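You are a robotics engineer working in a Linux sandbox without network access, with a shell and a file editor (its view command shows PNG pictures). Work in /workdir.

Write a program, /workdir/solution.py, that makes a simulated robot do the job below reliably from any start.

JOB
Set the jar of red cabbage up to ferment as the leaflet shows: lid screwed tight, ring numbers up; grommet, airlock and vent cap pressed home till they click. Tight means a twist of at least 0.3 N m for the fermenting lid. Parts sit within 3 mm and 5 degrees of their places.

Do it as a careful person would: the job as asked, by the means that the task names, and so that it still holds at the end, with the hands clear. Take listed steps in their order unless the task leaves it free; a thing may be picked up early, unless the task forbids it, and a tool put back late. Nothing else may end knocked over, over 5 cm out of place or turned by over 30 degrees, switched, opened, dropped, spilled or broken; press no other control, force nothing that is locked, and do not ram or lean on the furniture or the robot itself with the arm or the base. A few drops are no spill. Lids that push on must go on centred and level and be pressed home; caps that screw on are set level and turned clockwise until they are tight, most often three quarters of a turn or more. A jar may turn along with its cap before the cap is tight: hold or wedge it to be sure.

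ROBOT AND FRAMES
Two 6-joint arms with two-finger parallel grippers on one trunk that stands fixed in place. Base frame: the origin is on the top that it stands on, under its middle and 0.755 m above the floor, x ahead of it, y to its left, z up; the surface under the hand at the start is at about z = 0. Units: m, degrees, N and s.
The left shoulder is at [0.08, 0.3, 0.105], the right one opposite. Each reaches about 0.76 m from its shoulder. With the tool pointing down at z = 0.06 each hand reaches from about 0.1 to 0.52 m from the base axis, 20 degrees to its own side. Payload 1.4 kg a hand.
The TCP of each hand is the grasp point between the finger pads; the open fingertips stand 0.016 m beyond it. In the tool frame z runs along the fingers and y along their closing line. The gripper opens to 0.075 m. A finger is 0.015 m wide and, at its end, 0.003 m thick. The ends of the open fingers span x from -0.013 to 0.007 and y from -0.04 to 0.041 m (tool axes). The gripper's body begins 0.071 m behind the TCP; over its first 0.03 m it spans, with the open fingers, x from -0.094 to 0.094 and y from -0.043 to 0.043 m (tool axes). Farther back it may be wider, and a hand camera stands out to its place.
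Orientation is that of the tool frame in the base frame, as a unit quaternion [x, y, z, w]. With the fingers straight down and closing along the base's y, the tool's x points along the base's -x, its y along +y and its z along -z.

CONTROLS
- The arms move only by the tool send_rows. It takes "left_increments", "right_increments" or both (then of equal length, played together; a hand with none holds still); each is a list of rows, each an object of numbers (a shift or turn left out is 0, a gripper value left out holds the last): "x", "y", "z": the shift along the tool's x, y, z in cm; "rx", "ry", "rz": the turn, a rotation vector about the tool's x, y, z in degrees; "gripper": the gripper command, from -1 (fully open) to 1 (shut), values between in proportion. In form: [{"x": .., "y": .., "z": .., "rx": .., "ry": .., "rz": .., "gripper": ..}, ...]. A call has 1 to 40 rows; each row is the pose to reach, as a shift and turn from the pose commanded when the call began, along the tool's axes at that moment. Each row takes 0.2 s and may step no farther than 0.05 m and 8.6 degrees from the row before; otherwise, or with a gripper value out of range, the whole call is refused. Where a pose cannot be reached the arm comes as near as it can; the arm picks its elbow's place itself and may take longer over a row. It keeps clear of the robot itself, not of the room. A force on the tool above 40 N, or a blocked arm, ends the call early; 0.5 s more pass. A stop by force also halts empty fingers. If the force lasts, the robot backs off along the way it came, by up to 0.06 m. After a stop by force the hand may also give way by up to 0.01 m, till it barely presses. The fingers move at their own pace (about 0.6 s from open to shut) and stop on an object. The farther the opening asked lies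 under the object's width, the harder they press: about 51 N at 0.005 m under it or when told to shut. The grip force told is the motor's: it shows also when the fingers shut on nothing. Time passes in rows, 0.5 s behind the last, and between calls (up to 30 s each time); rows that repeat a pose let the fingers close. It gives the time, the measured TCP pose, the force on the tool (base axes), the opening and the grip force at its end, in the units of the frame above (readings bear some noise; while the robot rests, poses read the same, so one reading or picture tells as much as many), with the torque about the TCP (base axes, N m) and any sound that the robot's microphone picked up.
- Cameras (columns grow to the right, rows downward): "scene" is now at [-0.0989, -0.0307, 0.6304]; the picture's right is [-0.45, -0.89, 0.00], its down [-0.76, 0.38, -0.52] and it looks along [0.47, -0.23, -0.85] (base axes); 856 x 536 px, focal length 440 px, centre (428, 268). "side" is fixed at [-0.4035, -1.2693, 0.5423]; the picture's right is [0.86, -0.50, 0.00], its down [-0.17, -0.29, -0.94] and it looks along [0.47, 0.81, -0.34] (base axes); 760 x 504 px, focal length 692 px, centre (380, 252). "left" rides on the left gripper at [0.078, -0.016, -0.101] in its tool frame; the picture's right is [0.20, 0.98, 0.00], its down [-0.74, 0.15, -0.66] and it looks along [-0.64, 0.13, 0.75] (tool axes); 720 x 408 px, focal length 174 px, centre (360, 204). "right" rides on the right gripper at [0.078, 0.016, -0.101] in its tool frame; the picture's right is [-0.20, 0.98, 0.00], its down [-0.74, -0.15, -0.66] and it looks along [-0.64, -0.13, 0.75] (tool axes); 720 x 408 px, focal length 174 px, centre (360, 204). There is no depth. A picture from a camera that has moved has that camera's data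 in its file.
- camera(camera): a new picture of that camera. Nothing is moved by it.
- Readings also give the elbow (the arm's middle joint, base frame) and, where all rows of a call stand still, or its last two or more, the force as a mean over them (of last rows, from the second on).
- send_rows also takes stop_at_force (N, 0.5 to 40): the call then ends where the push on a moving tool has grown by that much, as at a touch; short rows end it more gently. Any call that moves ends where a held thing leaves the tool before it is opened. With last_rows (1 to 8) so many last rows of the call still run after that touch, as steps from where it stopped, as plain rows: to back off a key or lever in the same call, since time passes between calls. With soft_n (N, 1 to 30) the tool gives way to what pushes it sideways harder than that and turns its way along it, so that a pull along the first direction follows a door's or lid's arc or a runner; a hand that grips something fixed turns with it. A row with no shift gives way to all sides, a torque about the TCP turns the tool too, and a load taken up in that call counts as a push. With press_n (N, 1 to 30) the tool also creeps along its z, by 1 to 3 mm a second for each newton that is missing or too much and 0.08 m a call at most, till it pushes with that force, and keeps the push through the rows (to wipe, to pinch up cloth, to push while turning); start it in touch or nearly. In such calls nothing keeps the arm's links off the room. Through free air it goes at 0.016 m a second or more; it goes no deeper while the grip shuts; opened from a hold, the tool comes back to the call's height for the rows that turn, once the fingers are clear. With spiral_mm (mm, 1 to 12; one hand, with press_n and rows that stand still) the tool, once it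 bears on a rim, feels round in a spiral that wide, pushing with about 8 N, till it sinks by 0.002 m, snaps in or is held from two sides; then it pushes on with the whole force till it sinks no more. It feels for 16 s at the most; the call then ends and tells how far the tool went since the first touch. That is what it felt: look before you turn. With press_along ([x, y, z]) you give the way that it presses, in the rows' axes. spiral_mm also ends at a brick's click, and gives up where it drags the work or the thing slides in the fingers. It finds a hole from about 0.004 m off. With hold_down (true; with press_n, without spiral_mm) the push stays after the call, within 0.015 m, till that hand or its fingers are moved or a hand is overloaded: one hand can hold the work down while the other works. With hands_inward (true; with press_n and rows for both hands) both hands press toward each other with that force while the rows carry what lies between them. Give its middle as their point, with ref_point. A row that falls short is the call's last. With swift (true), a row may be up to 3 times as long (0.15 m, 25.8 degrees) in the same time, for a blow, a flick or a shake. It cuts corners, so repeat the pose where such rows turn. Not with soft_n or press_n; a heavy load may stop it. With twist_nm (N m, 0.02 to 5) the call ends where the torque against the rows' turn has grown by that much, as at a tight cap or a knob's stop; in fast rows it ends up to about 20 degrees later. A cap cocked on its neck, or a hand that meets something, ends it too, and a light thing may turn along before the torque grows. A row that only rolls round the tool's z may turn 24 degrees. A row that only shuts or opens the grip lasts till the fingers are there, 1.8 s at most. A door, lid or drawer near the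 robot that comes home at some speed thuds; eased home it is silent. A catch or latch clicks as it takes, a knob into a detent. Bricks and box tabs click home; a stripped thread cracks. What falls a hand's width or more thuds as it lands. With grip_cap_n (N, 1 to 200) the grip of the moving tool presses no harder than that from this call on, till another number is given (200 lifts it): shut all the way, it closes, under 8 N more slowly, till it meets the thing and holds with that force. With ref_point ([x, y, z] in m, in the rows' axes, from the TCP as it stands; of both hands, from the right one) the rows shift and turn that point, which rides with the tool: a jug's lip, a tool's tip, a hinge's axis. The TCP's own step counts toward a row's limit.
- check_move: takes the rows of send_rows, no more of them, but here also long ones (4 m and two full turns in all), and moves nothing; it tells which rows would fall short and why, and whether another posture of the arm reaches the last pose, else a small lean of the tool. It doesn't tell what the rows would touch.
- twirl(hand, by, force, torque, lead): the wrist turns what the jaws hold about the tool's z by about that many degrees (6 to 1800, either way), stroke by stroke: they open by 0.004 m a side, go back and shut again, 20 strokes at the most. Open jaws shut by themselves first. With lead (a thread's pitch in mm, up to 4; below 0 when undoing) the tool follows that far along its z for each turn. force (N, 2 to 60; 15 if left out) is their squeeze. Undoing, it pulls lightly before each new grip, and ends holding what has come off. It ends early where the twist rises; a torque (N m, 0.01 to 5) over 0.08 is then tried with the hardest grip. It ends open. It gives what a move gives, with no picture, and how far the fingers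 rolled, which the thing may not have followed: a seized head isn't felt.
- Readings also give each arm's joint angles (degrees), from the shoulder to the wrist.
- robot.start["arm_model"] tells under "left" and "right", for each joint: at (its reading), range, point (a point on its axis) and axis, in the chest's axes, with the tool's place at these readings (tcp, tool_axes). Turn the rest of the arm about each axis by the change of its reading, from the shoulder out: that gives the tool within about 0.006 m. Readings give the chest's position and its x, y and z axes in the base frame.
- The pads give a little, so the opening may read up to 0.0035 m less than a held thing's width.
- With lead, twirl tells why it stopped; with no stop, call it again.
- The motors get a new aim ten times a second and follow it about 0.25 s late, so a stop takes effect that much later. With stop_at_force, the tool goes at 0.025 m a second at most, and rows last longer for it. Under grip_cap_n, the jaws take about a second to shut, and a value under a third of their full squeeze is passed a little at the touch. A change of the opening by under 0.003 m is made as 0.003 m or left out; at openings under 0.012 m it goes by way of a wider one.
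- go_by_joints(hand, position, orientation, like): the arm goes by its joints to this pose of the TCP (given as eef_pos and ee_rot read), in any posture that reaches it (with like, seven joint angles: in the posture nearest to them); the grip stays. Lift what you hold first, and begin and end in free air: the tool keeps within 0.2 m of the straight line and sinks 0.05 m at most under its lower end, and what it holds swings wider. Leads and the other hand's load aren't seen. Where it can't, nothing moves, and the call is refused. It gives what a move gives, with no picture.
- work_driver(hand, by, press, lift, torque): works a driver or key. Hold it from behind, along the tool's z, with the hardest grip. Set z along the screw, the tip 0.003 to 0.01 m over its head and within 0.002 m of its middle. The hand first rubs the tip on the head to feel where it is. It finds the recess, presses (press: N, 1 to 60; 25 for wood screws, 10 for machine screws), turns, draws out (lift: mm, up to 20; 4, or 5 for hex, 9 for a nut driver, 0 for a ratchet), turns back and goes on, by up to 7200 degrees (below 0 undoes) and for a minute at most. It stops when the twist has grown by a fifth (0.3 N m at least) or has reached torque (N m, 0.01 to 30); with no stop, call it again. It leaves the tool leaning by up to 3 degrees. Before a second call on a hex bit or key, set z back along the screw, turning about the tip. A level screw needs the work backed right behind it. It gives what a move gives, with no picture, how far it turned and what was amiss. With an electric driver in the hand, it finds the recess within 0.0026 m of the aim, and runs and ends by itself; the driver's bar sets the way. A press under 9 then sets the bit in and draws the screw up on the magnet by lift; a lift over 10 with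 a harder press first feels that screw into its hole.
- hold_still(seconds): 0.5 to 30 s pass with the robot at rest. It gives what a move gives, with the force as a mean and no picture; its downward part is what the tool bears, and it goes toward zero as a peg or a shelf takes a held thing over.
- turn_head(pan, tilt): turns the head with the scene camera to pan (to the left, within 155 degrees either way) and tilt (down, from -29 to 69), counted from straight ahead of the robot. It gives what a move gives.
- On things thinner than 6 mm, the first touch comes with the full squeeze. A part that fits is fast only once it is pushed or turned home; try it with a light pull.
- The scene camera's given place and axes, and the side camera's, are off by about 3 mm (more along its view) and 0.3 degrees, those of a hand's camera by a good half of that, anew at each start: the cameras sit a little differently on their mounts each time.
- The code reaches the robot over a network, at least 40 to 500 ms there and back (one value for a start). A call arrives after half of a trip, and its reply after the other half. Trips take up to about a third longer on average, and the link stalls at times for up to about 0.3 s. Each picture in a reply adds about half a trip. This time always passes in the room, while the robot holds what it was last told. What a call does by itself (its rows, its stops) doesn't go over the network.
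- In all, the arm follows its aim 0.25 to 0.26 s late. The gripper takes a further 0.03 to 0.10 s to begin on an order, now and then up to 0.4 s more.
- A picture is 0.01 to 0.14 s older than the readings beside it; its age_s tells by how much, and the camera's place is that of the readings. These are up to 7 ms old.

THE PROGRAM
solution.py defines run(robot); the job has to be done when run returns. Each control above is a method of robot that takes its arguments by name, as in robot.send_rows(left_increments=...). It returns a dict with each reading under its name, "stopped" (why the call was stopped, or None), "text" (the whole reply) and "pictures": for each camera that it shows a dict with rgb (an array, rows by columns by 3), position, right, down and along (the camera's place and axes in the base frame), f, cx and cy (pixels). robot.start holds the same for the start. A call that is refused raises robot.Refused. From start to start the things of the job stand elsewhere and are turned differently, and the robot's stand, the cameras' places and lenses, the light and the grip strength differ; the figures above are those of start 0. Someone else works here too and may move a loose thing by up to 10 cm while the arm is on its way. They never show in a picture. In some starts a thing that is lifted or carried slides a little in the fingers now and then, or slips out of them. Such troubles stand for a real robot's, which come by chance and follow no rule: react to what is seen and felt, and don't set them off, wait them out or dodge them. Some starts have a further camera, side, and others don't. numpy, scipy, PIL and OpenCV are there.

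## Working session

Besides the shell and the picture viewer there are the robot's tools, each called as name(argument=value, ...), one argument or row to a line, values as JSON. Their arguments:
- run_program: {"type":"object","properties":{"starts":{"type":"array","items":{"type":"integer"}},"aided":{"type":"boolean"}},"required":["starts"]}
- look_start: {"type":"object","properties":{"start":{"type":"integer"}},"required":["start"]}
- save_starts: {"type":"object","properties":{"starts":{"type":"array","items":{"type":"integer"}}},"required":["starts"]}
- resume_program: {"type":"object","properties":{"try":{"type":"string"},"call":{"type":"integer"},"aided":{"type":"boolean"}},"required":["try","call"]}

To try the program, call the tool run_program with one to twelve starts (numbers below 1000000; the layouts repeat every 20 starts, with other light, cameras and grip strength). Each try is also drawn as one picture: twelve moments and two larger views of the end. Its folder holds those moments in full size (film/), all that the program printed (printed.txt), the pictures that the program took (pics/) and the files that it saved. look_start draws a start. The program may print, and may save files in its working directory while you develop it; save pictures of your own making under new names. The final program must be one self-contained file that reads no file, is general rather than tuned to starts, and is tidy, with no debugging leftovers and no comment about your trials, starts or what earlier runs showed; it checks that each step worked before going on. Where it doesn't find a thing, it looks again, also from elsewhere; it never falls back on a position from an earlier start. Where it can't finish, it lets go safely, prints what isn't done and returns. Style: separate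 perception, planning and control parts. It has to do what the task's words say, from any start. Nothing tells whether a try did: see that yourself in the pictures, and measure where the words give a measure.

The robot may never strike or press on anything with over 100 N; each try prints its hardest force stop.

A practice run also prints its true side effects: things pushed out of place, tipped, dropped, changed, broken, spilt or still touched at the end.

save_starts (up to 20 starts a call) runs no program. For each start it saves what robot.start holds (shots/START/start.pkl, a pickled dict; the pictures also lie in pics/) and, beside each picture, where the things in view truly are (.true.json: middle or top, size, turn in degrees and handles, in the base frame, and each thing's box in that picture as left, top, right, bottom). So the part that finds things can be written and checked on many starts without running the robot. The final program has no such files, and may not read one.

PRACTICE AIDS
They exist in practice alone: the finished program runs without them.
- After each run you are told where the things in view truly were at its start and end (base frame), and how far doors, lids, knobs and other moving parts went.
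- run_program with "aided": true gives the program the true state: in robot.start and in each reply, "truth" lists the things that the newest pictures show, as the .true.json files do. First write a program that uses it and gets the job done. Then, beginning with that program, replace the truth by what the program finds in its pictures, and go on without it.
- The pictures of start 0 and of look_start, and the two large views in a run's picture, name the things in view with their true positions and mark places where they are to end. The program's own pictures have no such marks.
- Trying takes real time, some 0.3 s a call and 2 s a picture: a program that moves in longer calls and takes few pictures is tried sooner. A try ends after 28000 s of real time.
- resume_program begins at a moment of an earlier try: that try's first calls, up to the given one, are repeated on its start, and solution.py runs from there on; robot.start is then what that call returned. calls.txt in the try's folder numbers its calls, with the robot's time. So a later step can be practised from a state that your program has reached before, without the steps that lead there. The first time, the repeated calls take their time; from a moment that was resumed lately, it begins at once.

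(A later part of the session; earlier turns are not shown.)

```bash
cd /workdir && cat src/p5_plan.py
```

```text
# ======================================================================================
# Planning
# ======================================================================================

TRAVEL_GAP = 22 * MM
SELF_GAP = 7 * MM
ARMS_GAP = 14 * MM
HOVER = 65 * MM
HARDEST_PUSH = 34
PARKED = (-30, 0.22, 0.2, 16)
WIDEST_LEAD = 27 * DEG
ROOMY, CRAMPED = (0.5 * MM, 2.5 * DEG), (-2 * MM, 1.2 * DEG)  # The least gap to things and angle to joint limits.


def skin(block, spacing):
    """Points on the edges of a block and across its faces."""
    a, b = block.corners[np.array([(t[i - 1], t[i]) for t in ConvexHull(block.corners).simplices for i in range(3)]).T]
    points = np.concatenate([block.corners] + [np.linspace(p, q, int(norm(q - p) / spacing) + 2) for p, q in zip(a, b)])
    first = np.unique(np.round(points / spacing), axis=0, return_index=True)[1]
    return points[np.union1d(first, np.arange(len(block.corners)))]


class Body:
    """An arm with its hand, and what that holds, as points that must keep clear of things."""

    FINGER = np.concatenate([points[(points[:, 2] > -12 * MM) == tip] for points, tip in
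                             ((skin(FINGERS[1], 4 * MM), True), (skin(FINGERS[1], 12 * MM), False))])
    HEEL = skin(HEEL, 12 * MM)
    HAND = np.concatenate([skin(block, 24 * MM) for block in HAND_BODY + HAND_CAMERA])
    LINKS = {i: points[points[:, 0] > (0.1 if i == 1 else -1)]
             for i, points in ((i, skin(ARM_LINKS[i], 45 * MM)) for i in (1, 2, 3))}

    def __init__(self, model, opening, held=None):
        self.model = model
        finger, heel = (points + (0, opening / 2, 0) for points in (self.FINGER, self.HEEL))
        exact = np.concatenate([finger, finger * (1, -1, 1), heel] + ([held.corners] if held else []))
        self.points = np.concatenate([exact, self.HAND])
        self.pads = np.repeat([0, 6 * MM, 10 * MM], [len(exact), len(self.HAND), sum(map(len, self.LINKS.values()))])

    def gaps(self, q, obstacles):
        """For each posture, the gap to each obstacle, to the arm itself and to the table, as far as it is small."""
        frames = self.model.chain(np.atleast_2d(q))
        points = np.concatenate([apply(frames[-1], self.points)] + [apply(frames[i], p) for i, p in self.LINKS.items()], 1)
        lows, highs, far = points.min(1), points.max(1), 40 * MM
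        gaps = np.full((len(points), len(obstacles) + 2), far - 10 * MM)
        gaps[:, -1] = np.minimum(gaps[:, -1], (points[..., 2] - self.pads).min(1))
        for i in (0, 1):
            own = ARM_LINKS[i].distance(apply(inverse(frames[i]) @ frames[-1], self.HAND)).min(1)
            gaps[:, -2] = np.minimum(gaps[:, -2], own - SELF_GAP)
        for k, obstacle in enumerate(obstacles):
            low, high = obstacle.corners.min(0) - far, obstacle.corners.max(0) + far
            close = np.flatnonzero(((lows < high) & (highs > low)).all(1))
            i, j = np.nonzero(((points[close] > low) & (points[close] < high)).all(-1))
            np.minimum.at(gaps[:, k], close[i], obstacle.distance(points[close[i], j]) - self.pads[j])
        return gaps

    def cost(self, poses, obstacles, least_gap=ROOMY[0], least_margin=ROOMY[1]):
        """How awkward each series of tool poses is, by nearness to joint limits and obstacles."""
        q = self.model.joints_for(poses)
        margin = self.model.arm.margin(q).min(1)
        cost, able = np.full(len(q), np.inf), margin > least_margin
        if able.any():
            gaps = self.gaps(q[able].reshape(-1, 6), obstacles).reshape(able.sum(), q.shape[1], -1).min(1)
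            crowding = np.exp(-np.maximum(gaps, least_gap) / (5 * MM)).sum(1)
            cost[able] = np.where(gaps.min(1) > least_gap, 2 * crowding + 2 * np.exp(-margin[able] / (8 * DEG)), np.inf)
        return cost + 0.3 * np.square(np.nan_to_num(q[:, 0, 4:])).sum(1)


def between(arm, a, b, spacing):
    """Postures on the straight way from one to another, evenly and closely enough to check."""
    tools = arm.forward(np.linspace(a, b, 8))
    length = max(norm(np.diff(tools[:, :3, 3], axis=0)).sum(), 0.13 * np.abs(b - a).max())
    return np.linspace(a, b, int(length / spacing) + 2)


def waypoints(start, goal, spread, rng):
    """Postures to try on the way between two: near either with the arm raised, and at random between them."""
    ends = np.repeat([start, goal], 40, 0)
    raised = ends - rng.uniform(0, 1, (80, 1)) * (0, 2 * spread, 0, 0, 0, 0) + rng.normal(size=(80, 6)) * spread / 3
    share = np.clip(rng.uniform(-0.3, 1.3, (240, 1)), 0, 1)
    anywhere = start + share * (goal - start) + rng.normal(size=(240, 6)) * spread * np.array([1, 1, 1, 1, 0.5, 0.5])
    return rng.permutation(np.r_[raised, anywhere])


def route(body, start, goal, obstacles, rng):
    """Postures between which the arm can go straight from start to goal, or None."""
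    arm = body.model.arm
    nodes = np.array([start, goal])
    at_ends, ends = body.gaps(nodes, obstacles) - 2 * MM, arm.forward(nodes)[:, :3, 3]

    def clear(i, j, gap):
        """Near an end that has less than the gap, it is enough that the room grows."""
        postures = between(arm, nodes[i], nodes[j], 12 * MM)
        gone = norm(arm.forward(postures)[:, None, :3, 3] - ends)
        need = np.minimum((at_ends + gone[..., None] * (gap - 0.6 * TRAVEL_GAP) / (35 * MM)).min(1), gap)
        return all((body.gaps(postures[some], obstacles) >= need[some]).all() for some in (slice(1, None, 4), slice(None)))

    if clear(0, 1, TRAVEL_GAP):
        return nodes
    for spread, gap in ((15, 1), (30, 1), (20, 0.8), (45, 0.8), (12, 0.6), (30, 0.6)):
        tried, gap = waypoints(start, goal, spread * DEG, rng), gap * TRAVEL_GAP
        tried = tried[arm.margin(tried) > 4 * DEG]
        nodes = np.concatenate([nodes[:2], tried[body.gaps(tried, obstacles).min(1) > gap + 5 * MM][:70]])
        lengths = norm((nodes[:, None] - nodes) * (1, 1, 1, 0.7, 0.5, 0.3)) + 0.1
        checked = set()
        for _ in range(250):
            before = dijkstra(lengths, indices=0, return_predecessors=True)[1]
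            if before[1] < 0:
                break
            way = [1]
            while way[0]:
                way.insert(0, before[way[0]])
            for i, j in zip(way, way[1:]):
                if (i, j) not in checked and not clear(i, j, gap):
                    lengths[i, j] = lengths[j, i] = np.inf
                    break
                checked.add((i, j))
            else:
                return nodes[way]
    return None


def eased(count):
    """Shares of a way, one a row, that gather and lose speed gently."""
    rows = np.arange(1, count + 1)
    speeds = np.minimum(np.minimum(rows, rows[::-1]), 3)
    return np.cumsum(speeds) / speeds.sum()


def paced(arm, a, b, stride):
    """Postures, one a row, on the straight way from one to another."""
    shares = np.linspace(0, 1, 25)
    tools = arm.forward(a + shares[:, None] * (b - a))
    steps = inverse(tools[:-1]) @ tools[1:]
    gone = np.r_[0, np.cumsum(np.maximum(norm(steps[:, :3, 3]), 0.3 * norm(spin_vector(steps[:, :3, :3]))) + 1e-9)]
    return a + np.interp(eased(int(gone[-1] / stride) + 3) * gone[-1], gone, shares)[:, None] * (b - a)


def straight(A, B, stride):
    """Poses, one a row, on the straight line from one to another."""
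    step = difference(B, A)
    length = max(norm(step[:3]), 0.2 * norm(step[3:]))
    return np.array([nudged(A, share * step) for share in eased(int(length / stride) + 3)])


def standing(model, side, heading, reach, height, lean, roll=0, swing=0):
    """A posture by the tool's heading inward from its shoulder, its reach, height and lean (degrees)."""
    inward = DEG if side == "right" else -DEG
    place = model.arm.foot * (1, 1, 0) + (reach * np.cos(heading * inward), reach * np.sin(heading * inward), height)
    return model.arm.joints_for(pose(place) @ turn(Z, (heading + swing) * inward) @ turn(Y, np.pi - lean * DEG)
                                @ turn(Z, roll * inward))


def clearing(model, q, opening=FULL_OPENING):
    """The room that the other arm has to leave to an arm in a posture."""
    return [block.grown(ARMS_GAP) for block in model.blocks(q, opening)]


def beside(models, side):
    """The room that an arm has to leave to the other one while that is parked."""
    other = SIDES[1 - SIDES.index(side)]
    return clearing(models[other], standing(models[other], other, *PARKED))


def hold_at(part, lean, height, depth):
    """A part's pose in the tool frame when its axis crosses the pads at a lean, a height over its foot
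    and a depth beyond the TCP."""
    down = np.array([np.sin(lean), 0, np.cos(lean)])
    return pose((2 * MM, 0, depth) + down * (height - part.shape.height / 2)) @ turn(Y, np.pi + lean)


def hold_of(part, lean, tips):
    """The same, by the height of the fingertips over its foot."""
    depth = 10 * MM if abs(lean) < 45 * DEG else np.clip(19.5 * MM - part.shape.radius, 7 * MM, 10 * MM)
    return hold_at(part, lean, tips + ((FINGERTIP - (2 * MM, 0, depth)) @ (np.sin(lean), 0, np.cos(lean))).max(), depth)


def pinched(hold):
    """The nearest hold with the part's axis midway between the pads, where they force it to be."""
    axis = unit(hold[:3, Z] * (1, 0, 1))
    return pose(hold[:3, 3] * (1, 0, 1)) @ turn(Y, np.arctan2(axis[X], axis[Z]))


def working_holds(step):
    """Holds with which a part can be put in its place, each with its width between the fingers and a cost."""
    return [(hold_of(step.part, lean, tips), step.width, 0.15 * i + 0.6 * j)
            for i, lean in enumerate(step.leans) for j, tips in enumerate(step.tips)]


def carrying_holds(part):
    """Holds that may serve to carry a part to a better spot, likewise. A part that is put in from above
    is best held so that it can be stood upright."""
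    leans, holds = np.arange(-180, 180, 12) * DEG, []
    for number, (width, low, high) in enumerate(part.waists):
        heights = np.linspace(low + 1.5 * MM, high - 1.5 * MM, 5 if high - low > 20 * MM else 3)
        for lean, height, depth in itertools.product(leans, heights, (7 * MM, 11.5 * MM)):
            off_middle = abs(2 * height - low - high) / (high - low)
            holds.append((hold_at(part, lean, height, depth), width, 0.6 * number + 0.5 * off_middle + (depth > 10 * MM)))
    if part in (GROMMET, FLOAT):
        holds += [(pose((2 * MM, 0, depth * MM)) @ turn(X, angle * DEG), part.shape.height, depth / 5 - 1)
                  for angle in (-90, 90) for depth in (8, 12)]
    if part is RING:
        inner, outer = part.shape.section[:2, 0]
        holds += [(pose((0, sign * (inner + outer) / 2, 0)) @ hold_at(part, lean, height, 10 * MM), outer - inner, 0.5)
                  for lean in leans for sign in (-1, 1) for height in [part.shape.height * (np.cos(lean) > 0)]
                  if abs(np.cos(lean)) > 0.7]
    return [(hold, width, cost + 1.2 * (part not in ROLLERS and hold[Z, Z] > -0.55)) for hold, width, cost in holds]


def tool_for(part_pose, hold, like):
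    """The tool pose that gives a held part a pose, turned about the part's axis to be most like another."""
    rest = inverse(part_pose) @ like @ hold
    return part_pose @ turn(Z, np.arctan2(rest[1, 0] - rest[0, 1], rest[0, 0] + rest[1, 1])) @ inverse(hold)


def backed(tool, distance):
    """Tool pose(s) lifted as straight up as can be without a shift along the fingers' closing line."""
    closing = tool[..., :3, Y]
    return pose(tool[..., :3, 3] + distance * unit(UP - closing * closing[..., 2:]), tool[..., :3, :3])


def way_out(body, tool, distance, obstacles):
    """The tool pose, upward or straight back, to which a hand best draws away from what is near, or None."""
    up = backed(tool, 1.0)[:3, 3] - tool[:3, 3]
    share, tilt = grid(np.linspace(0, 1, 5), np.array([0, 7, -7, 14, -14, 21]) * DEG)
    ways, gone = unit(up + share[:, None] * (-tool[:3, Z] - up)), np.linspace(0.25, 1, 4)
    tools = pose(tool[:3, 3] + ways[:, None] * gone[:, None] * distance, tool[:3, :3]) @ turn(Y, np.outer(tilt, gone))
    cost = body.cost(tools, obstacles, -8 * MM, 0.6 * DEG) + 3 * np.abs(tilt)
    return tools[cost.argmin(), -1] if np.isfinite(cost.min()) else None


class Grasp:
    """Fingers round a resting part: of which hand, how the part lies between them, how wide it is
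    there, the tool's pose and the opening."""

    def __init__(self, side, hold, width, tool=None, opening=None, cost=np.inf):
        self.side, self.hold, self.width, self.tool, self.opening, self.cost = side, hold, width, tool, opening, cost

    def resembles(self, other):
        return (self.side == other.side and norm(difference(self.hold, other.hold) / np.repeat([4 * MM, 15 * DEG], 3)) < 1
                and angle_between(self.tool[:3, Y], other.tool[:3, Y]) < 30 * DEG)


def cheapest(grasps):
    return sorted((grasp for grasp in grasps if np.isfinite(grasp.cost)), key=lambda grasp: grasp.cost)


def best_grasp(side, model, hold, width, solid, obstacles, limits=ROOMY):
    """The least awkward turn about a resting part's axis from which to take it with a given hold."""
    tools = solid.T @ turn(Z, TURNS) @ inverse(hold)
    tips = apply(tools, np.r_[FINGERTIP + (0, width / 2, 0), FINGERTIP - (0, width / 2, 0)])
    tools = tools[(tools[:, Z, Z] < -0.5) & ((tips[..., Z] - ground(tips)).min(1) > limits[0])]
    best = Grasp(side, hold, width)
    for spare, surcharge in ((18 * MM, 0), (9 * MM, 0.7)) if len(tools) else ():
        opening = min(FULL_OPENING, width + spare)
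        ways = np.stack([backed(tools, distance) for distance in (0, 20 * MM, HOVER)], 1)
        cost = Body(model, opening).cost(ways, obstacles + [solid], *limits) + surcharge + 4 * np.square(tools[:, Z, Y])
        if cost.min() < best.cost:
            best = Grasp(side, hold, width, tools[cost.argmin()], opening, cost.min())
    return best


def deepest(step, hold):
    """How far down the fingers take a part."""
    tips = apply(inverse(hold), FINGERTIP)[:, Z].min() + step.part.shape.height / 2
    return step.entry - (tips - 3 * MM) if step.finish == "drop" else step.seat


def clockwise_runs(able):
    """For each of the turns, how many of the next ones clockwise are possible."""
    runs = np.zeros(len(able))
    for _ in range(len(able)):
        runs = np.where(able, np.roll(runs, 1) + 1, 0)
    return runs


def strength(model, tools, point):
    """How hard a point of the tool can push down from each pose: the joints have to be aimed ahead for that."""
    q = model.joints_for(tools)
    lead = model.torques(q, point, -UP) / STIFFNESS
    spare = np.where(lead > 0, model.arm.high - q, q - model.arm.low) - 2 * DEG
    return np.clip(np.nan_to_num((np.minimum(spare, WIDEST_LEAD) / (np.abs(lead) + 1e-9)).min(-1)), 0, HARDEST_PUSH)


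def best_placing(model, step, hold, base_pose, obstacles):
    """The tool pose with which a held part is best brought home, and what that costs."""
    heights = (deepest(step, hold), step.entry + 14 * MM)
    tools = np.stack([step.goal(base_pose, h) @ turn(Z, TURNS) @ inverse(hold) for h in heights], 1)
    cost = Body(model, step.width + 8 * MM).cost(tools, obstacles, -0.5 * MM)
    if step.finish == "screw":
        runs = np.minimum(clockwise_runs(np.isfinite(cost)) * TURNS[1], 200 * DEG)
        cost = np.where(runs > 60 * DEG, 0.3 * cost + 200 * DEG - runs, np.inf)
    if step.part is AIRLOCK:
        cost += np.maximum(0, 26 - strength(model, tools[:, 0], hold[:3, 3])) / 5
    return tools[cost.argmin(), 0], cost.min()


def slanted(tool, foot, axis, low, angle, shift):
    """A tool pose tilted about a point of the tool frame, so that one side dips along an axis,
    and shifted toward that side."""
    middle = apply(tool, [foot])[0]
    return pose(middle + shift * low, spin(angle * np.cross(axis, low))) @ pose(-middle) @ tool


def plan_pressing(models, step, part_pose, obstacles, shunned=()):
    """How both fingertips of a hand best bear on a part's top, or None."""
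    options = []
    for side, lean in itertools.product(SIDES, np.array([10, 18, 26, 34, 42, 50, 58, -15, -30, -45]) * DEG):
        down = np.array([np.sin(lean), 0, np.cos(lean)])
        touch = FINGERTIP[(FINGERTIP @ down).argmax()]
        hold = pose(touch + down * step.part.shape.height / 2) @ turn(Y, np.pi + lean)
        tools = part_pose @ turn(Z, TURNS) @ inverse(hold)
        cost = Body(models[side], step.crown).cost(np.stack([tools, backed(tools, 20 * MM)], 1), obstacles)
        cost += abs(lean) + (HARDEST_PUSH - strength(models[side], tools, touch)) / 4
        options.append(Grasp(side, hold, step.crown, tools[cost.argmin()], step.crown, cost.min()))
        options[-1].cost += 2 * sum(options[-1].resembles(other) for other in shunned)
    return next(iter(cheapest(options)), None)


def resting_places(part, obstacles):
    """Poses in which a part can rest on the roomiest spots of the board: as it is to end, or on its side."""
    obstacles = [obstacle for obstacle in obstacles if obstacle is not BOARD]
    spots = np.transpose(grid(np.arange(-70, 71, 10), np.arange(-260, 261, 10), [BOARD_TOP / MM + 10])) * MM
    gaps = np.min([obstacle.distance(spots) for obstacle in obstacles], 0)
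    gaps = np.minimum(np.minimum(gaps, 0.6 * (norm(spots[:, :2]) - 50 * MM)), 60 * MM) - 0.05 * norm(spots)
    tilts = [tilt for tilt in part.rests if tilt < 150 * DEG and (tilt == 0 or tilt > 80 * DEG)]
    axes = [Shape.revolve((np.sin(tilt), np.cos(tilt)), heading) for tilt in tilts for heading in TURNS[::6 if tilt else 72]]
    poses = []
    for _ in range(6):
        spot = spots[gaps.argmax()]
        gaps[norm(spots - spot) < 60 * MM] = -np.inf
        for axis in axes:
            T = along_axis(spot, axis)
            T = pose(UP * (BOARD_TOP - apply(T, part.shape.surface)[:, Z].min())) @ T
            if min(obstacle.distance(apply(T, part.shape.corners)).min() for obstacle in obstacles) > 12 * MM:
                poses.append(T)
    return poses


class Planner:
    """Finds how a step's part gets to its place: straight, or by way of a better spot. Grasps like
    the shunned ones count as worse."""

    DETOUR = 30

    def __init__(self, models, step, base_pose, obstacles, shunned=()):
        self.models, self.step, self.base_pose, self.obstacles, self.shunned = models, step, base_pose, obstacles, shunned
        self.in_the_way = {side: obstacles + beside(models, side) for side in SIDES}
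        self.holds, self.placing_costs, self.onward_costs = working_holds(step), {}, {}

    def places(self):
        return resting_places(self.step.part, self.obstacles)

    def grasp(self, side, hold, width, T, limits):
        return best_grasp(side, self.models[side], hold, width, Solid(self.step.part.shape, T), self.in_the_way[side], limits)

    def grasps(self, holds, T, limits):
        """The ways to take the part from a pose with some holds, best first."""
        found = []
        for side, (hold, width, surcharge) in itertools.product(SIDES, holds):
            grasp = self.grasp(side, hold, width, T, limits)
            if np.isfinite(grasp.cost):
                grasp.cost += surcharge + 2 * sum(grasp.resembles(other) for other in self.shunned)
                found.append(grasp)
        return cheapest(found)

    def transfer(self, T, limits=ROOMY):
        """The best grasp after which the part can be put in its place, or None."""
        grasps = self.grasps(self.holds, T, limits)
        for grasp in grasps:
            key = grasp.side, grasp.hold.tobytes()
            if key not in self.placing_costs:
                self.placing_costs[key] = best_placing(self.models[grasp.side], self.step, grasp.hold, self.base_pose,
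                                                       self.obstacles)[1]
            grasp.cost += self.placing_costs[key]
        return next(iter(cheapest(grasps)), None)

    def onward_cost(self, T):
        """What it costs to bring the part to its place from a spot."""
        if T.tobytes() not in self.onward_costs:
            onward = self.transfer(T)
            self.onward_costs[T.tobytes()] = onward.cost if onward else self.DETOUR + 10 * angle_between(T[:3, Z], UP)
        return self.onward_costs[T.tobytes()]

    def setting_down(self, held, limits=CRAMPED):
        """How the part is best set down from the grasp that holds it, or None."""
        ways = [(self.grasp(held.side, held.hold, held.width, T, limits), T) for T in self.places]
        ways = sorted(((way, T) for way, T in ways if np.isfinite(way.cost)),
                      key=lambda pair: pair[0].cost + 2 * angle_between(pair[1][:3, Z], UP))
        for number, (way, T) in enumerate(ways):
            way.cost += self.onward_cost(T)
            if number >= 4 and min(way.cost for way, _ in ways[:number + 1]) < self.DETOUR or number == 15:
                ways = ways[:number + 1]
                break
        return next(iter(cheapest(way for way, _ in ways)), None)

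    def shifting(self, T, limits=ROOMY):
        """The best grasp with which the part can be carried to a better spot, or None."""
        holds, options = carrying_holds(self.step.part), []
        for low, high in ((0, 0.55), (0.55, 1.2), (1.2, np.inf)):
            tried = []
            for grasp in self.grasps([hold for hold in holds if low <= hold[2] < high], T, limits):
                if len(tried) < 8 and not any(grasp.resembles(other) for other in tried):
                    tried.append(grasp)
                    way = self.setting_down(grasp, limits)
                    grasp.cost += way.cost if way else np.inf
                    if way and way.cost < self.DETOUR:
                        return grasp
            options += tried
        return next(iter(cheapest(options)), None)

    def plan(self, T):
        """The grasp to begin with, and whether the part can go straight to its place with it; or None."""
        for limits, way in itertools.product((ROOMY, CRAMPED), (self.transfer, self.shifting)):
            grasp = way(T, limits)
            if grasp:
                return grasp, way == self.transfer
        return None


def vantages(model, lens, points, line, elevation, hiding, obstacles, rng):
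    """Postures, best first, from which a hand's camera sees some points well: from about an elevation
    and, if a level line is given, along that. The lens is any view of that camera."""
    body, middle = Body(model, FULL_OPENING), points.mean(0)

    def framing(q):
        cameras = model.tool(q) @ model.lens()
        at, ahead = lens.project(points, cameras), apply(inverse(cameras), [middle])[:, 0]
        framed = ((at > 25) & (at < lens.size - 25)).all((1, 2)) & (ahead[:, Z] > 0.05)
        rays = unit(cameras[:, :3, 3] - middle)
        worth = np.exp(-np.square((np.arcsin(rays[:, Z]) - elevation) / (22 * DEG))) / np.maximum(norm(ahead), 0.12)
        return worth * framed * (model.arm.margin(q) > 6 * DEG) * (1 if line is None else np.square(rays @ line))

    def best_of(q, count):
        q = q[np.isfinite(q).all(1)]
        worth = framing(q)
        tried = np.argsort(-worth * rng.uniform(size=len(q)))[:min(count, np.count_nonzero(worth))]
        free = tried[body.gaps(q[tried], obstacles).min(1) > TRAVEL_GAP] if len(tried) else tried
        free = free[np.argsort(-worth[free])[:40]]
        for i in free:
            eye, blocks = (model.tool(q[i]) @ model.lens())[:3, 3], hiding + model.blocks(q[i], FULL_OPENING, False)
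            worth[i] *= np.mean(~np.any([block.hides(eye, points) for block in blocks], 0)) ** 2
        return q[free[np.argsort(-worth[free])]]

    count = 10000
    around, up, distance = (rng.uniform(*span, count) for span in
                            ((-np.pi, np.pi), (elevation - 14 * DEG, elevation + 20 * DEG), (0.11, 0.3)))
    eyes = middle + distance[:, None] * Shape.revolve(np.c_[np.cos(up), np.sin(up)], around)
    q = rng.uniform(-1, 1, (count, 6)) * (0, 0, 0, 45, 60, 100) * DEG + (0, 0, 0, 55 * DEG, 0, 0)
    q[:, 0] = np.arctan2(*(apply(inverse(model.base), [middle])[0] - model.arm.foot)[1::-1])
    rough = best_of(model.joints_for(pose(eyes, (model.tool(q) @ model.lens())[:, :3, :3]) @ inverse(model.lens())), 700)
    near = np.repeat(rough[:6], 150, 0)
    return np.concatenate([best_of(near + rng.normal(size=near.shape) * 5 * DEG, 400)[:3], rough])
```

```bash
cd /workdir && cat src/p6_control.py
```

```text
# ======================================================================================
# Control
# ======================================================================================

FRICTION = np.array([0.25, 0.45, 0.55, 0.37, 0.42, 0.25]) * DEG
SCATTER = np.array([0.13, 0.16, 0.25, 0.16, 0.11, 0.13]) * DEG
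ROWS_PER_CALL = 40


class Trouble(Exception):
    """A step did not go as planned."""


class Interrupted(Trouble):
    """The robot ended a move early."""


class Hand:
    """Moves one arm. Its joints are soft and stick, so each is aimed ahead of where it is to go by
    a lead that is learnt on the way, and forces are made by aiming the joints farther still."""

    def __init__(self, rig, side, arm):
        self.rig, self.side, self.arm = rig, side, arm
        self.aim, self.lost = self.q, True
        self.bias, self.way, self.load = np.zeros((3, 6))
        self.part = self.hold = self.width = self.taken_at = None

    def reading(self, name):
        return self.rig.readings[f"{self.side}_{name}"]

    @property
    def q(self):
        return self.arm.joints_for(pose(self.reading("eef_pos"), Rotation.from_quat(self.reading("ee_rot")).as_matrix()))

    @property
    def opening(self):
        return self.reading("grip_width")

    @property
    def model(self):
        return self.rig.sight.models[self.side]

    @property
    def tool(self):
        return self.model.tool(self.q)

    @property
    def body(self):
        return Body(self.model, self.opening, self.part and Solid(self.part.shape, self.hold))

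    def twist(self, point):
        """The torque about the vertical through a point, anticlockwise, that acts on the hand."""
        return (self.reading("moment") + np.cross(self.tool[:3, 3] - point, self.reading("wrist_force")))[2]

    def jump(self, q):
        """Goes to a posture by the robot's own planner, which makes the aim exactly known."""
        T = self.arm.forward(q)
        self.rig.call("go_by_joints", hand=self.side, position=T[:3, 3].tolist(),
                      orientation=Rotation.from_matrix(T[:3, :3]).as_quat().tolist())
        self.way = np.sign(q - self.aim) * (np.abs(q - self.aim) > 3 * FRICTION)
        self.aim, self.lost = q, False

    def send(self, aims, gripper=None, **options):
        """Plays joint aims as rows."""
        aims = np.clip(aims, self.arm.low + 0.2 * DEG, self.arm.high - 0.2 * DEG)
        for first in range(0, len(aims), ROWS_PER_CALL):
            part = aims[first:first + ROWS_PER_CALL]
            steps = inverse(self.arm.forward(self.aim)) @ self.arm.forward(part)
            values = np.c_[steps[:, :3, 3] * 100, spin_vector(steps[:, :3, :3]) / DEG]
            rows = [dict(zip(("x", "y", "z", "rx", "ry", "rz"), row)) for row in values.tolist()]
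            if gripper is not None:
                rows = [dict(row, gripper=gripper) for row in rows]
            reply = self.rig.call("send_rows", **{f"{self.side}_increments": rows}, **options)
            self.aim = part[-1]
            why = reply["stopped"] or next((key for key in reply if "approached as far" in key), None)
            if why:
                self.aim, self.way, self.load, self.lost = self.q + self.bias, np.zeros(6), np.zeros(6), True
                raise Interrupted(why)

    def follow(self, path, loads=0.0, since=None, rest=1):
        """Passes through the postures of a path, one a row, with extra joint torques if given."""
        loads = np.broadcast_to(loads, path.shape)
        bearing = self.model.torques(path, np.zeros(3), UP * (self.part.weight if self.part else 0))
        aims = []
        for step, q, load in zip(np.diff(path, axis=0, prepend=[self.q if since is None else since]), path, loads + bearing):
            self.way = np.clip(self.way + step / (0.02 * DEG), -1, 1)
            aims.append(q + self.bias + FRICTION * self.way + load / STIFFNESS)
        self.load = loads[-1]
        self.send(np.array(aims + aims[-1:] * rest))

    def travel(self, nodes, stride=30 * MM):
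        """Goes through free air from posture to posture and learns the joints' leads from where they end."""
        self.follow(np.concatenate([paced(self.arm, a, b, stride) for a, b in zip(nodes, nodes[1:])]))
        self.bias += 0.35 * np.clip(nodes[-1] - self.q, -DEG, DEG) * (np.abs(self.way) > 0.99)

    def joints_for(self, T):
        q = self.model.joints_for(T)
        if np.min(self.arm.margin(q)) < 0.5 * DEG:
            raise Trouble("a pose is out of the arm's reach")
        return q

    def glide(self, T, stride=10 * MM):
        """Takes the tool to a pose along a straight line."""
        self.follow(self.joints_for(straight(self.tool, T, stride)))

    def settle(self, q, measure, tolerance, tries=6):
        """Corrects the posture till its error, as the rows of the measure weigh it, is within the
        tolerance. Every move scatters, so only the joints that help most are moved."""
        for _ in range(tries):
            now = self.q
            error = measure @ (q - now)
            if norm(error) < tolerance:
                return True
            options = []
            for chosen in np.transpose(grid(*[(False, True)] * 6))[1:]:
                step = np.zeros(6)
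                rates, damping = measure[:, chosen], (0.012 ** 2) * np.eye(chosen.sum())
                step[chosen] = np.linalg.solve(rates.T @ rates + damping, rates.T @ error)
                cost = error @ (error - measure @ step) + ((measure * SCATTER * chosen) ** 2).sum()
                options.append((cost if self.arm.margin(now + step) > DEG else np.inf, step))
            step = min(options, key=lambda option: option[0])[1]
            self.shift(step)
            miss = np.clip(now + step - self.q, -DEG, DEG) * (step != 0)
            self.bias += 0.65 * miss - 0.4 * np.clip(miss, -1.5 * SCATTER, 1.5 * SCATTER)
        return norm(measure @ (q - self.q)) < tolerance

    def shift(self, step, rows=1):
        """Turns some joints a little and leaves the others at ease where they stick."""
        self.way = np.sign(step)
        self.follow(self.q + np.linspace(0, step, rows + int(np.abs(step).sum() / (3 * DEG)) + 1)[1:], rest=0)

    def reach(self, T, weights, tolerance):
        """Settles the tool at a pose; the weights are for its errors along its own axes."""
        q = self.joints_for(T)
        rates = self.arm.jacobian(self.model.chain(q), T[:3, 3])
        return self.settle(q, np.r_[(T[:3, :3] * weights).T @ rates[:3], 0.02 * rates[3:]], tolerance, 4)

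    def press(self, q, point, force):
        """Pushes from a posture with a force at a point of the tool frame; the force changes gradually."""
        load = self.model.torques(q, point, force)
        change = difference(*self.arm.forward(np.array([q + load / STIFFNESS, self.aim])))
        rows = int(max(norm(change[:3]) / (12 * MM), norm(change[3:]) / (3 * DEG))) + 2
        shares = np.arange(1, rows + 1)[:, None] / rows
        before = self.aim - self.bias - FRICTION * self.way - self.load / STIFFNESS
        self.way = np.zeros(6)
        self.follow(before + shares * (q - before), self.load + shares * (load - self.load), before)

    def ease(self):
        """Takes all force off, where the arm stands."""
        q = self.q + self.bias
        self.way, self.load = np.zeros((2, 6))
        self.send(paced(self.arm, self.aim, q, 20 * MM))

    def grip(self, opening, force=200):
        """Moves the fingers to an opening; they stop on what is between them with at most that force."""
        command = float(np.clip(1 - 2 * opening / FULL_OPENING, -1, 1))
        self.send(np.array([self.aim] * 3), command, grip_cap_n=force)

    def spread(self, opening):
        """Sets empty fingers to an opening, unless they have it."""
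        if abs(self.opening - opening) > 1.5 * MM:
            self.grip(opening)


class Rig:
    """The robot: its latest readings, its two hands, its cameras, and how many fits it has heard
    click home and not pop out again."""

    def __init__(self, robot):
        self.robot, self.readings, self.clicks = robot, robot.start, 0
        chest = np.round(robot.start["chest position"], 3)
        arms = {side: Arm(robot.start["arm_model"][side], chest) for side in SIDES}
        self.sight = Sight(arms, robot.start["pictures"])
        self.hands = {side: Hand(self, side, arms[side]) for side in SIDES}

    def other(self, hand):
        return next(other for other in self.hands.values() if other is not hand)

    def call(self, control, **arguments):
        try:
            reply = getattr(self.robot, control)(**arguments)
        except self.robot.Refused as refusal:
            raise Trouble(f"{control} was refused: {refusal}")
        if "clock" in reply:
            self.readings = reply
        heard = str(reply.get("heard"))
        self.clicks += heard.count("snap") + heard.count("click") - heard.count("pop")
        return reply

    def picture(self, camera):
        return self.call("camera", camera=camera)["pictures"][camera]

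    def look(self, camera, things=(), picture=None):
        return self.sight.view(camera, picture or self.picture(camera),
                               {side: hand.q for side, hand in self.hands.items()},
                               {side: hand.opening for side, hand in self.hands.items()}, things)
```

```bash
cd /workdir && sed -n 1,400p src/p7_job.py
```

```text
# ======================================================================================
# The job
# ======================================================================================

FIRST_POSTURE = (0, 0.3, 0.2, 20)
SURVEY = ((25, 0.4, 0.26, 35, 30, -20), (55, 0.22, 0.2, 15, -20), (0, 0.25, 0.2, 16))
SECOND_SURVEY = ((-25, 0.36, 0.24, 32), (5, 0.42, 0.22, 32), (38, 0.42, 0.27, 40, -25, 20), (80, 0.17, 0.22, 18),
                 (25, 0.2, 0.22, 18, 30), (-60, 0.2, 0.22, 18))
HEAD_TURNS = ((0, 60), (-25, 58), (25, 58), (0, 45))
CERTAIN, SURE, LIKELY, PLAUSIBLE = 0.65, 0.55, 0.48, 0.4
FIRM, LOOSE = spread_of(0.3 * MM, 0.25 * DEG), spread_of(2 * MM, 3 * DEG)
IN_HAND = spread_of(np.array([2, 0.8, 2]) * MM, np.array([1.5, 3, 1.5]) * DEG)
UNTOUCHED = spread_of(0.7 * MM, 0.5 * DEG)
TIGHT, FREE_TWIST = 0.5, 0.15
THREAD = 6 * MM  # How far the lid sinks while it is screwed on.
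ATTEMPTS, MOST_GRASPS, MOST_PRESSINGS = 8, 12, 4


class Missing(Trouble):
    """A part is not found from anywhere."""


SNAGS = (Trouble, ArithmeticError, LookupError, ValueError, cv2.error)  # A fit or a plan can also break down.


class Room:
    """What is known of where the things are, and safe ways for the arms among them."""

    def __init__(self, rig):
        self.rig, self.rng = rig, np.random.default_rng(0)
        self.fixed = [BOARD, HOLDER, CABBAGE, JAR_WALL, *SOCKETS, *BACKDROP, HEAD_POST.moved(rig.sight.base)]
        self.loose, self.views, self.clicks_due = {}, [], 0
        self.lookalikes = {part: [] for part in PARTS}
        self.placed = {JAR: Sighting(JAR, home(JAR), FIRM)}

    def solids(self, *but):
        return [sighting.solid for part, sighting in (*self.loose.items(), *self.placed.items())
                if part not in (JAR, *but)]

    def obstacles(self, hand, *but):
        other = self.rig.other(hand)
        return self.fixed + self.solids(*but) + clearing(other.model, other.q, other.opening)

    def screens(self, part):
        """What may hide a loose part from the cameras."""
        return self.solids(part) + SOCKETS + SCREENS

    def planner(self, step, shunned=()):
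        return Planner(self.rig.sight.models, step, self.placed[step.base].T, self.fixed + self.solids(step.part), shunned)

    def landmarks(self):
        """The placed parts that show from outside and stay where they are."""
        shown = (LID, RING, GROMMET, AIRLOCK) if LID in self.placed else (JAR,)
        return [self.placed[part] for part in shown if part in self.placed]

    def look(self, camera, picture=None):
        held = [Solid(hand.part.shape, hand.tool @ hand.hold) for hand in self.rig.hands.values() if hand.part]
        return self.rig.look(camera, self.solids() + held, picture)

    def try_move(self, hand, q):
        """Takes an arm to a posture, round whatever is in the way. Tells whether there was a way."""
        if hand.lost:
            hand.jump(hand.q)
        nodes = route(hand.body, hand.q, q, self.obstacles(hand), self.rng)
        if nodes is not None:
            hand.travel(nodes, (24 if hand.part else 32) * MM)
        return nodes is not None

    def move(self, hand, q):
        if not self.try_move(hand, q):
            raise Trouble(f"the {hand.side} arm finds no free way")

    def park(self, hand):
        q = standing(hand.model, hand.side, *PARKED)
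        if np.abs(hand.q - q).max() > 5 * DEG:
            self.move(hand, q)

    def withdraw(self, hand):
        """Draws a hand away from whatever it is close to."""
        body, obstacles = hand.body, self.obstacles(hand)
        for needed, distance in ((15 * MM, 40 * MM), (15 * MM, 25 * MM), (10 * MM, 25 * MM)):
            close = body.gaps(hand.q, obstacles)[0, :len(obstacles)].min() < needed
            tool = way_out(body, hand.tool, distance, obstacles) if close else None
            if tool is not None:
                hand.glide(tool)

    def take(self, hand, part, hold, width):
        """Shuts the fingers on a part."""
        hand.grip(0, STEP_OF[part].squeeze)
        say("  closed %.1f force %.1f" % (hand.opening / MM, hand.reading("grasp_force")))  # DEV
        if not -(10 if part is GROMMET else 5) * MM < hand.opening - width < 3 * MM:
            hand.grip(width + 12 * MM)
            raise Trouble(f"the fingers did not close on the {part.name}")
        hand.part, hand.hold, hand.width, hand.taken_at = part, hold, width, hand.tool
        del self.loose[part]

    def release(self, hand, spare=10 * MM, frame=np.eye(4)):
        """Lets go of a part and notes where that leaves it; the frame takes the world to how the hand sees it."""
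        if hand.load.any():
            hand.ease()
        self.loose[hand.part] = Sighting(hand.part, inverse(frame) @ hand.tool @ hand.hold, LOOSE)
        hand.part = None
        hand.grip(hand.width + spare)

    def set_down(self, hand):
        """Puts a held part on a free spot of the board or, if there is none for it, back where it was."""
        part = hand.part
        way = self.planner(STEP_OF[part]).setting_down(Grasp(hand.side, hand.hold, hand.width))
        tool, spare = (way.tool, way.opening - way.width) if way else (hand.taken_at, 10 * MM)
        say("  setting down at", (tool @ hand.hold)[:3, 3] / MM, (tool @ hand.hold)[:3, 2], "cost", way and way.cost)  # DEV
        self.park(self.rig.other(hand))
        self.move(hand, hand.joints_for(backed(tool, HOVER)))
        hand.glide(backed(tool, 15 * MM), 15 * MM)
        self.look(hand.side)
        hand.glide(backed(tool, -2 * MM), 4 * MM)
        self.release(hand, spare)
        self.loose[part] = Sighting(part, tool @ hand.hold, LOOSE)
        hand.glide(backed(tool, HOVER), 15 * MM)
        self.views = []

    def watch(self, hand, points, line, elevation, hiding=(), keep_clear=()):
        """Brings a hand's camera to where it sees some points well. Tells whether there was such a place."""
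        postures = vantages(hand.model, self.rig.sight.lenses[hand.side], points, line, elevation,
                            [HOLDER, CABBAGE, *hiding], [*self.obstacles(hand), *keep_clear], self.rng)
        return any(self.try_move(hand, q) for q in postures[:5])

    def tour(self, postures):
        """Looks over the table from both hands and from the head."""
        for hand in self.rig.hands.values():
            self.park(self.rig.other(hand))
            for posture in postures:
                q = standing(hand.model, hand.side, *posture)
                free = hand.arm.margin(q) > 2 * DEG and hand.body.gaps(q, self.obstacles(hand)).min() > TRAVEL_GAP
                if free and self.try_move(hand, q):
                    self.views.append(self.look(hand.side))
            self.park(hand)
            self.views.append(self.look(hand.side))
        self.views.append(self.look("scene"))

    def survey(self, start_pictures):
        self.views = [self.look(camera, start_pictures[camera]) for camera in ("scene", *SIDES)]
        for hand in self.rig.hands.values():
            hand.jump(standing(hand.model, hand.side, *FIRST_POSTURE))
        self.tour(SURVEY)
        for part in PARTS:
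            self.spot(part, self.views)

    def spot(self, part, views):
        """Searches the views for a part and notes where it is. Tells how sure that is."""
        self.loose.pop(part, None)
        sighting = search(part, views, self.screens(part), self.lookalikes[part])
        say("spot", part.name, sighting and tell(sighting))  # DEV
        if sighting is None or sighting.quality < PLAUSIBLE or sighting.match < 0.3:
            return 0.0
        self.loose[part] = sighting
        return sighting.quality

    def close_views(self, points, line=None, elevation=45 * DEG, keep_clear=()):
        """Views of some points from close by, one from each hand that gets there."""
        views = []
        for hand in self.rig.hands.values():
            self.park(self.rig.other(hand))
            if self.watch(hand, points, line, elevation, keep_clear=keep_clear):
                views.append(self.look(hand.side))
        return views

    def look_closer(self, part):
        """Finds a part anew, with the help of close views of where it is taken to be. A float that
        lies on its side is looked at from an end."""
        known, others = self.loose[part], self.screens(part)
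        endwise = (unit(known.axis * (1, 1, 0)), 35 * DEG) if part is FLOAT and abs(known.axis[Z]) < 0.5 else ()
        earlier = sharpest(self.views, known.place, 2, others) if self.views else []
        views = self.close_views(known.solid.corners, *endwise) + [self.look("scene")]
        self.views += views
        sighting = self.loose[part] = examine(part, views + earlier, known.place, others)
        say("closer", len(views), tell(sighting), sighting.ends_told)  # DEV
        if sighting.quality < LIKELY and self.spot(part, views) < LIKELY:
            self.loose.pop(part, None)
            self.lookalikes[part].append(known.place)

    def roam(self, part):
        """Looks for a part on the table, from ever more places. Tells how sure it is of what it found."""
        self.views = []
        for postures in (SURVEY, SECOND_SURVEY):
            self.tour(postures)
            quality = self.spot(part, self.views)
            if quality > SURE:
                break
        return quality

    def find(self, part):
        """Where a loose part is; looks for it again if that isn't known."""
        if part not in self.loose and not self.roam(part):
            self.lookalikes[part] = []
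            raise Missing(f"the {part.name} is nowhere to be seen")
        return self.loose[part]

    def recover(self, part):
        """Looks whether a part that has got out of hand is in or on the jar. A doubtful sighting there
        counts only if there is no better one on the table."""
        self.loose.pop(part, None)
        above = Block.drum(0, 0, 50, (100, home(part)[Z, 3] / MM + 50))
        views = self.close_views(apply(home(part), part.shape.corners), None, 32 * DEG, [above]) + [self.look("scene")]
        sunk = sunk_float(views) if part is FLOAT else None
        sighting = search_jar(part, views, self.screens(part)) if sunk is None else Sighting(FLOAT, sunk, FIRM)
        note("on jar", [sighting]) if sighting else say("  not on the jar")  # DEV
        if sighting and (sunk is not None or sighting.quality > CERTAIN or sighting.quality > self.roam(part)):
            self.loose[part], self.views = sighting, views

    def engaged(self, step, T):
        return step.engaged(self.placed[step.base].T, T)

    def empty_hands(self):
        """Makes both hands let go safely, whatever they were about, and parks them."""
        for hand in sorted(self.rig.hands.values(), key=lambda hand: hand.part is None):
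            if hand.load.any():
                hand.ease()
            if hand.part:
                hand.grip(0, STEP_OF[hand.part].squeeze)
                if hand.opening < 2.5 * MM:
                    say("  LOST", hand.part.name)  # DEV
                    hand.part = None
                elif self.engaged(STEP_OF[hand.part], hand.tool @ hand.hold):
                    self.release(hand)
            self.withdraw(hand)
            if hand.part:
                self.set_down(hand)
            self.park(hand)


class Pick:
    """Takes hold of a loose part, so that it can be put in its place."""

    def __init__(self, room, step, shunned):
        self.room, self.step, self.part, self.shunned = room, step, step.part, shunned
        self.views = []

    def plan(self):
        """Gives a grasp, and whether the part can go straight to its place with it. Before any
        detour, and where the sighting or the part's top is in doubt, it is looked at from close by."""
        room, part = self.room, self.part
        if len(self.shunned) >= MOST_GRASPS:
            raise Trouble(f"no way of taking the {part.name} has worked")
        known = room.find(part)
        doubtful = 0 < known.quality < SURE or (part in (FLOAT, RING) and not known.ends_told and known.axis[Z] < 0.5)
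        grasp = None if doubtful else room.planner(self.step, self.shunned).transfer(known.T)
        if grasp is None and len(self.views) < 2:
            room.look_closer(part)
            self.views = sharpest(room.views, room.find(part).place, 2, room.screens(part))
        plan = (grasp, True) if grasp else room.planner(self.step, self.shunned).plan(room.find(part).T)
        if plan is None:
            del room.loose[part]
            raise Trouble(f"no hand can take the {part.name}")
        say("grasp", "direct" if plan[1] else "SHIFT", plan[0].side, "lean %.0f width %.0f cost %.1f" % (np.arctan2(-plan[0].hold[0, 2], -plan[0].hold[2, 2]) / DEG, plan[0].width / MM, plan[0].cost))  # DEV
        return plan

    def check(self, hand):
        """Looks at the part again. Gives its sighting, or None if it does not lie as it was thought to."""
        room = self.room
        known, others = room.loose[self.part], room.screens(self.part)
        view = room.look(hand.side)
        earlier = self.views[-2:] or (room.views and sharpest(room.views, known.place, 2, others))
        sighting = look_over(known, view, earlier, others)
        note("look", [sighting]) if sighting else say("  gone", view.n, truly(self.part))  # DEV
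        found = sighting is not None and sighting.quality > PLAUSIBLE
        if found:
            room.loose[self.part] = sighting
            if norm(sighting.place - known.place) < 12 * MM and angle_between(sighting.axis, known.axis) < 20 * DEG:
                self.views.append(view)
                return sighting
        self.views, room.views = [], [view, room.look("scene")]
        if not found:
            room.spot(self.part, room.views)
        return None

    def approach(self, hand, grasp):
        """Brings open fingers round the part. Gives its pose as the hand sees it, or None if it has moved."""
        room = self.room
        room.park(room.rig.other(hand))
        hand.spread(grasp.opening)
        room.move(hand, hand.joints_for(backed(grasp.tool, HOVER)))
        sighting = self.check(hand)
        if sighting is None:
            return None
        better = best_grasp(hand.side, hand.model, grasp.hold, grasp.width, sighting.solid,
                            room.obstacles(hand, self.part), CRAMPED)
        if not np.isfinite(better.cost):
            return None
        hand.spread(better.opening)
        tool = tool_for(sighting.seen, grasp.hold, better.tool)
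        if angle_between(tool[:3, Y], grasp.tool[:3, Y]) > 12 * DEG:
            room.move(hand, hand.joints_for(backed(better.tool, HOVER)))
        top = sighting.solid.corners[:, Z].max() - apply(better.tool, FINGERTIP)[:, Z].min()
        hand.glide(backed(tool, top + 8 * MM), 15 * MM)
        for last in (False, True):
            sighting = self.check(hand)
            if sighting is None:
                hand.glide(backed(tool, HOVER), 15 * MM)
                return None
            tool = tool_for(sighting.seen, grasp.hold, tool)
            if last:
                hand.reach(tool, (0.7, 0.6, 1.0), 0.9 * MM)
            else:
                hand.glide(backed(tool, 1 * MM))
            say("  at grasp", in_tool(hand.tool, tool))  # DEV
        if norm(difference(hand.tool, tool)[:3]) > 4 * MM:
            raise Trouble(f"the fingers do not get round the {self.part.name}")
        return sighting.seen

    def run(self):
        """Gives the hand that holds the part: lifted, unless it sits on its base already."""
        room = self.room
        for _ in range(7):
            grasp, direct = self.plan()
            hand = room.rig.hands[grasp.side]
            self.shunned.append(grasp)
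            seen = self.approach(hand, grasp)
            if seen is None:
                self.shunned.pop()
                continue
            engaged, hold = room.engaged(self.step, room.loose[self.part].T), inverse(hand.tool) @ seen
            across_axis = np.allclose(pinched(grasp.hold), grasp.hold)
            room.take(hand, self.part, pinched(hold) if across_axis else hold, grasp.width)
            if not (direct and engaged):
                hand.glide(backed(hand.tool, HOVER - 10 * MM), 12 * MM)
            if direct:
                return hand
            room.set_down(hand)
            self.views = []
        raise Trouble(f"the {self.part.name} could not be approached")


class Work:
    """A hand at work on a part on the jar, while the other hand's camera watches from the side."""

    def __init__(self, room, step, hand):
        self.room, self.step, self.hand, self.part = room, step, hand, step.part
        self.watcher, self.frame, self.like = "scene", np.eye(4), hand.tool

    @property
    def base_pose(self):
        """The pose of what the part goes on, as this hand sees it."""
        return self.frame @ self.room.placed[self.step.base].T

    @property
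    def axis(self):
        return self.base_pose[:3, Z]

    @property
    def foot(self):
        """The middle of the part's lower end in the tool frame."""
        return apply(self.hand.hold, [(0, 0, -self.part.shape.height / 2)])[0]

    @property
    def offset(self):
        return self.step.offset(self.base_pose, self.hand.tool @ self.hand.hold)

    def tool_at(self, height):
        return tool_for(self.step.goal(self.base_pose, height), self.hand.hold, self.like)

    def post_watcher(self):
        """Brings the free hand's camera to the side of the work; failing that, the head has to watch."""
        room, step, hand = self.room, self.step, self.hand
        tools = np.array([self.tool_at(h) for h in (step.entry, deepest(step, hand.hold), step.entry + 30 * MM)])
        postures = [q for q in hand.model.joints_for(tools) if hand.arm.margin(q) > 0] + [hand.q]
        radius = min(self.part.shape.radius, step.base.shape.radius)
        height, around = grid(np.array([-30, 0, 0, 25]) * MM - self.part.shape.height / 2, TURNS[::9])
        points = apply(step.goal(self.base_pose, step.entry), Shape.revolve(np.c_[radius + 0 * height, height], around))
        line = unit(np.cross(UP, (tools[0] @ hand.model.lens())[:3, 3]))
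        watcher = room.rig.other(hand)
        posted = room.watch(watcher, points, line, 22 * DEG, hand.model.blocks(postures[0], hand.opening),
                            [block for q in postures for block in clearing(hand.model, q, hand.opening)])
        self.watcher = watcher.side if posted else "scene"
        say("  watcher", self.watcher)  # DEV

    def gauge(self, guess):
        """Measures the part, and the plate if that is its base, against the jar from both cameras."""
        room = self.room
        views, marks = [room.look(self.hand.side), room.look(self.watcher)], room.landmarks()
        aiming = self.step.base is PLATE and not room.engaged(self.step, inverse(self.frame) @ guess.T)
        if aiming:
            marks.append(room.placed[PLATE])
        sighting, *marks = gauge(guess, marks, views, room.solids(self.part, *[mark.part for mark in marks]))
        note("measure" if guess.held else "inspect", [sighting, *marks], guess.T if guess.held else None)  # DEV
        self.frame = sighting.seen @ inverse(sighting.T)
        if aiming:
            room.placed[PLATE] = Sighting(PLATE, marks[-1].T, room.placed[PLATE].cov)
        return sighting

    def locate(self):
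        """Measures the part where it has been left."""
        room = self.room
        sighting = room.loose[self.part] = self.gauge(Sighting(self.part, room.loose[self.part].T, LOOSE))
        sunk = sunk_float(sighting.views) if self.part is FLOAT else None
        if sunk is not None:
            return Sighting(FLOAT, sunk, FIRM)
        if sighting.quality < 0.3:
            del room.loose[self.part]
```

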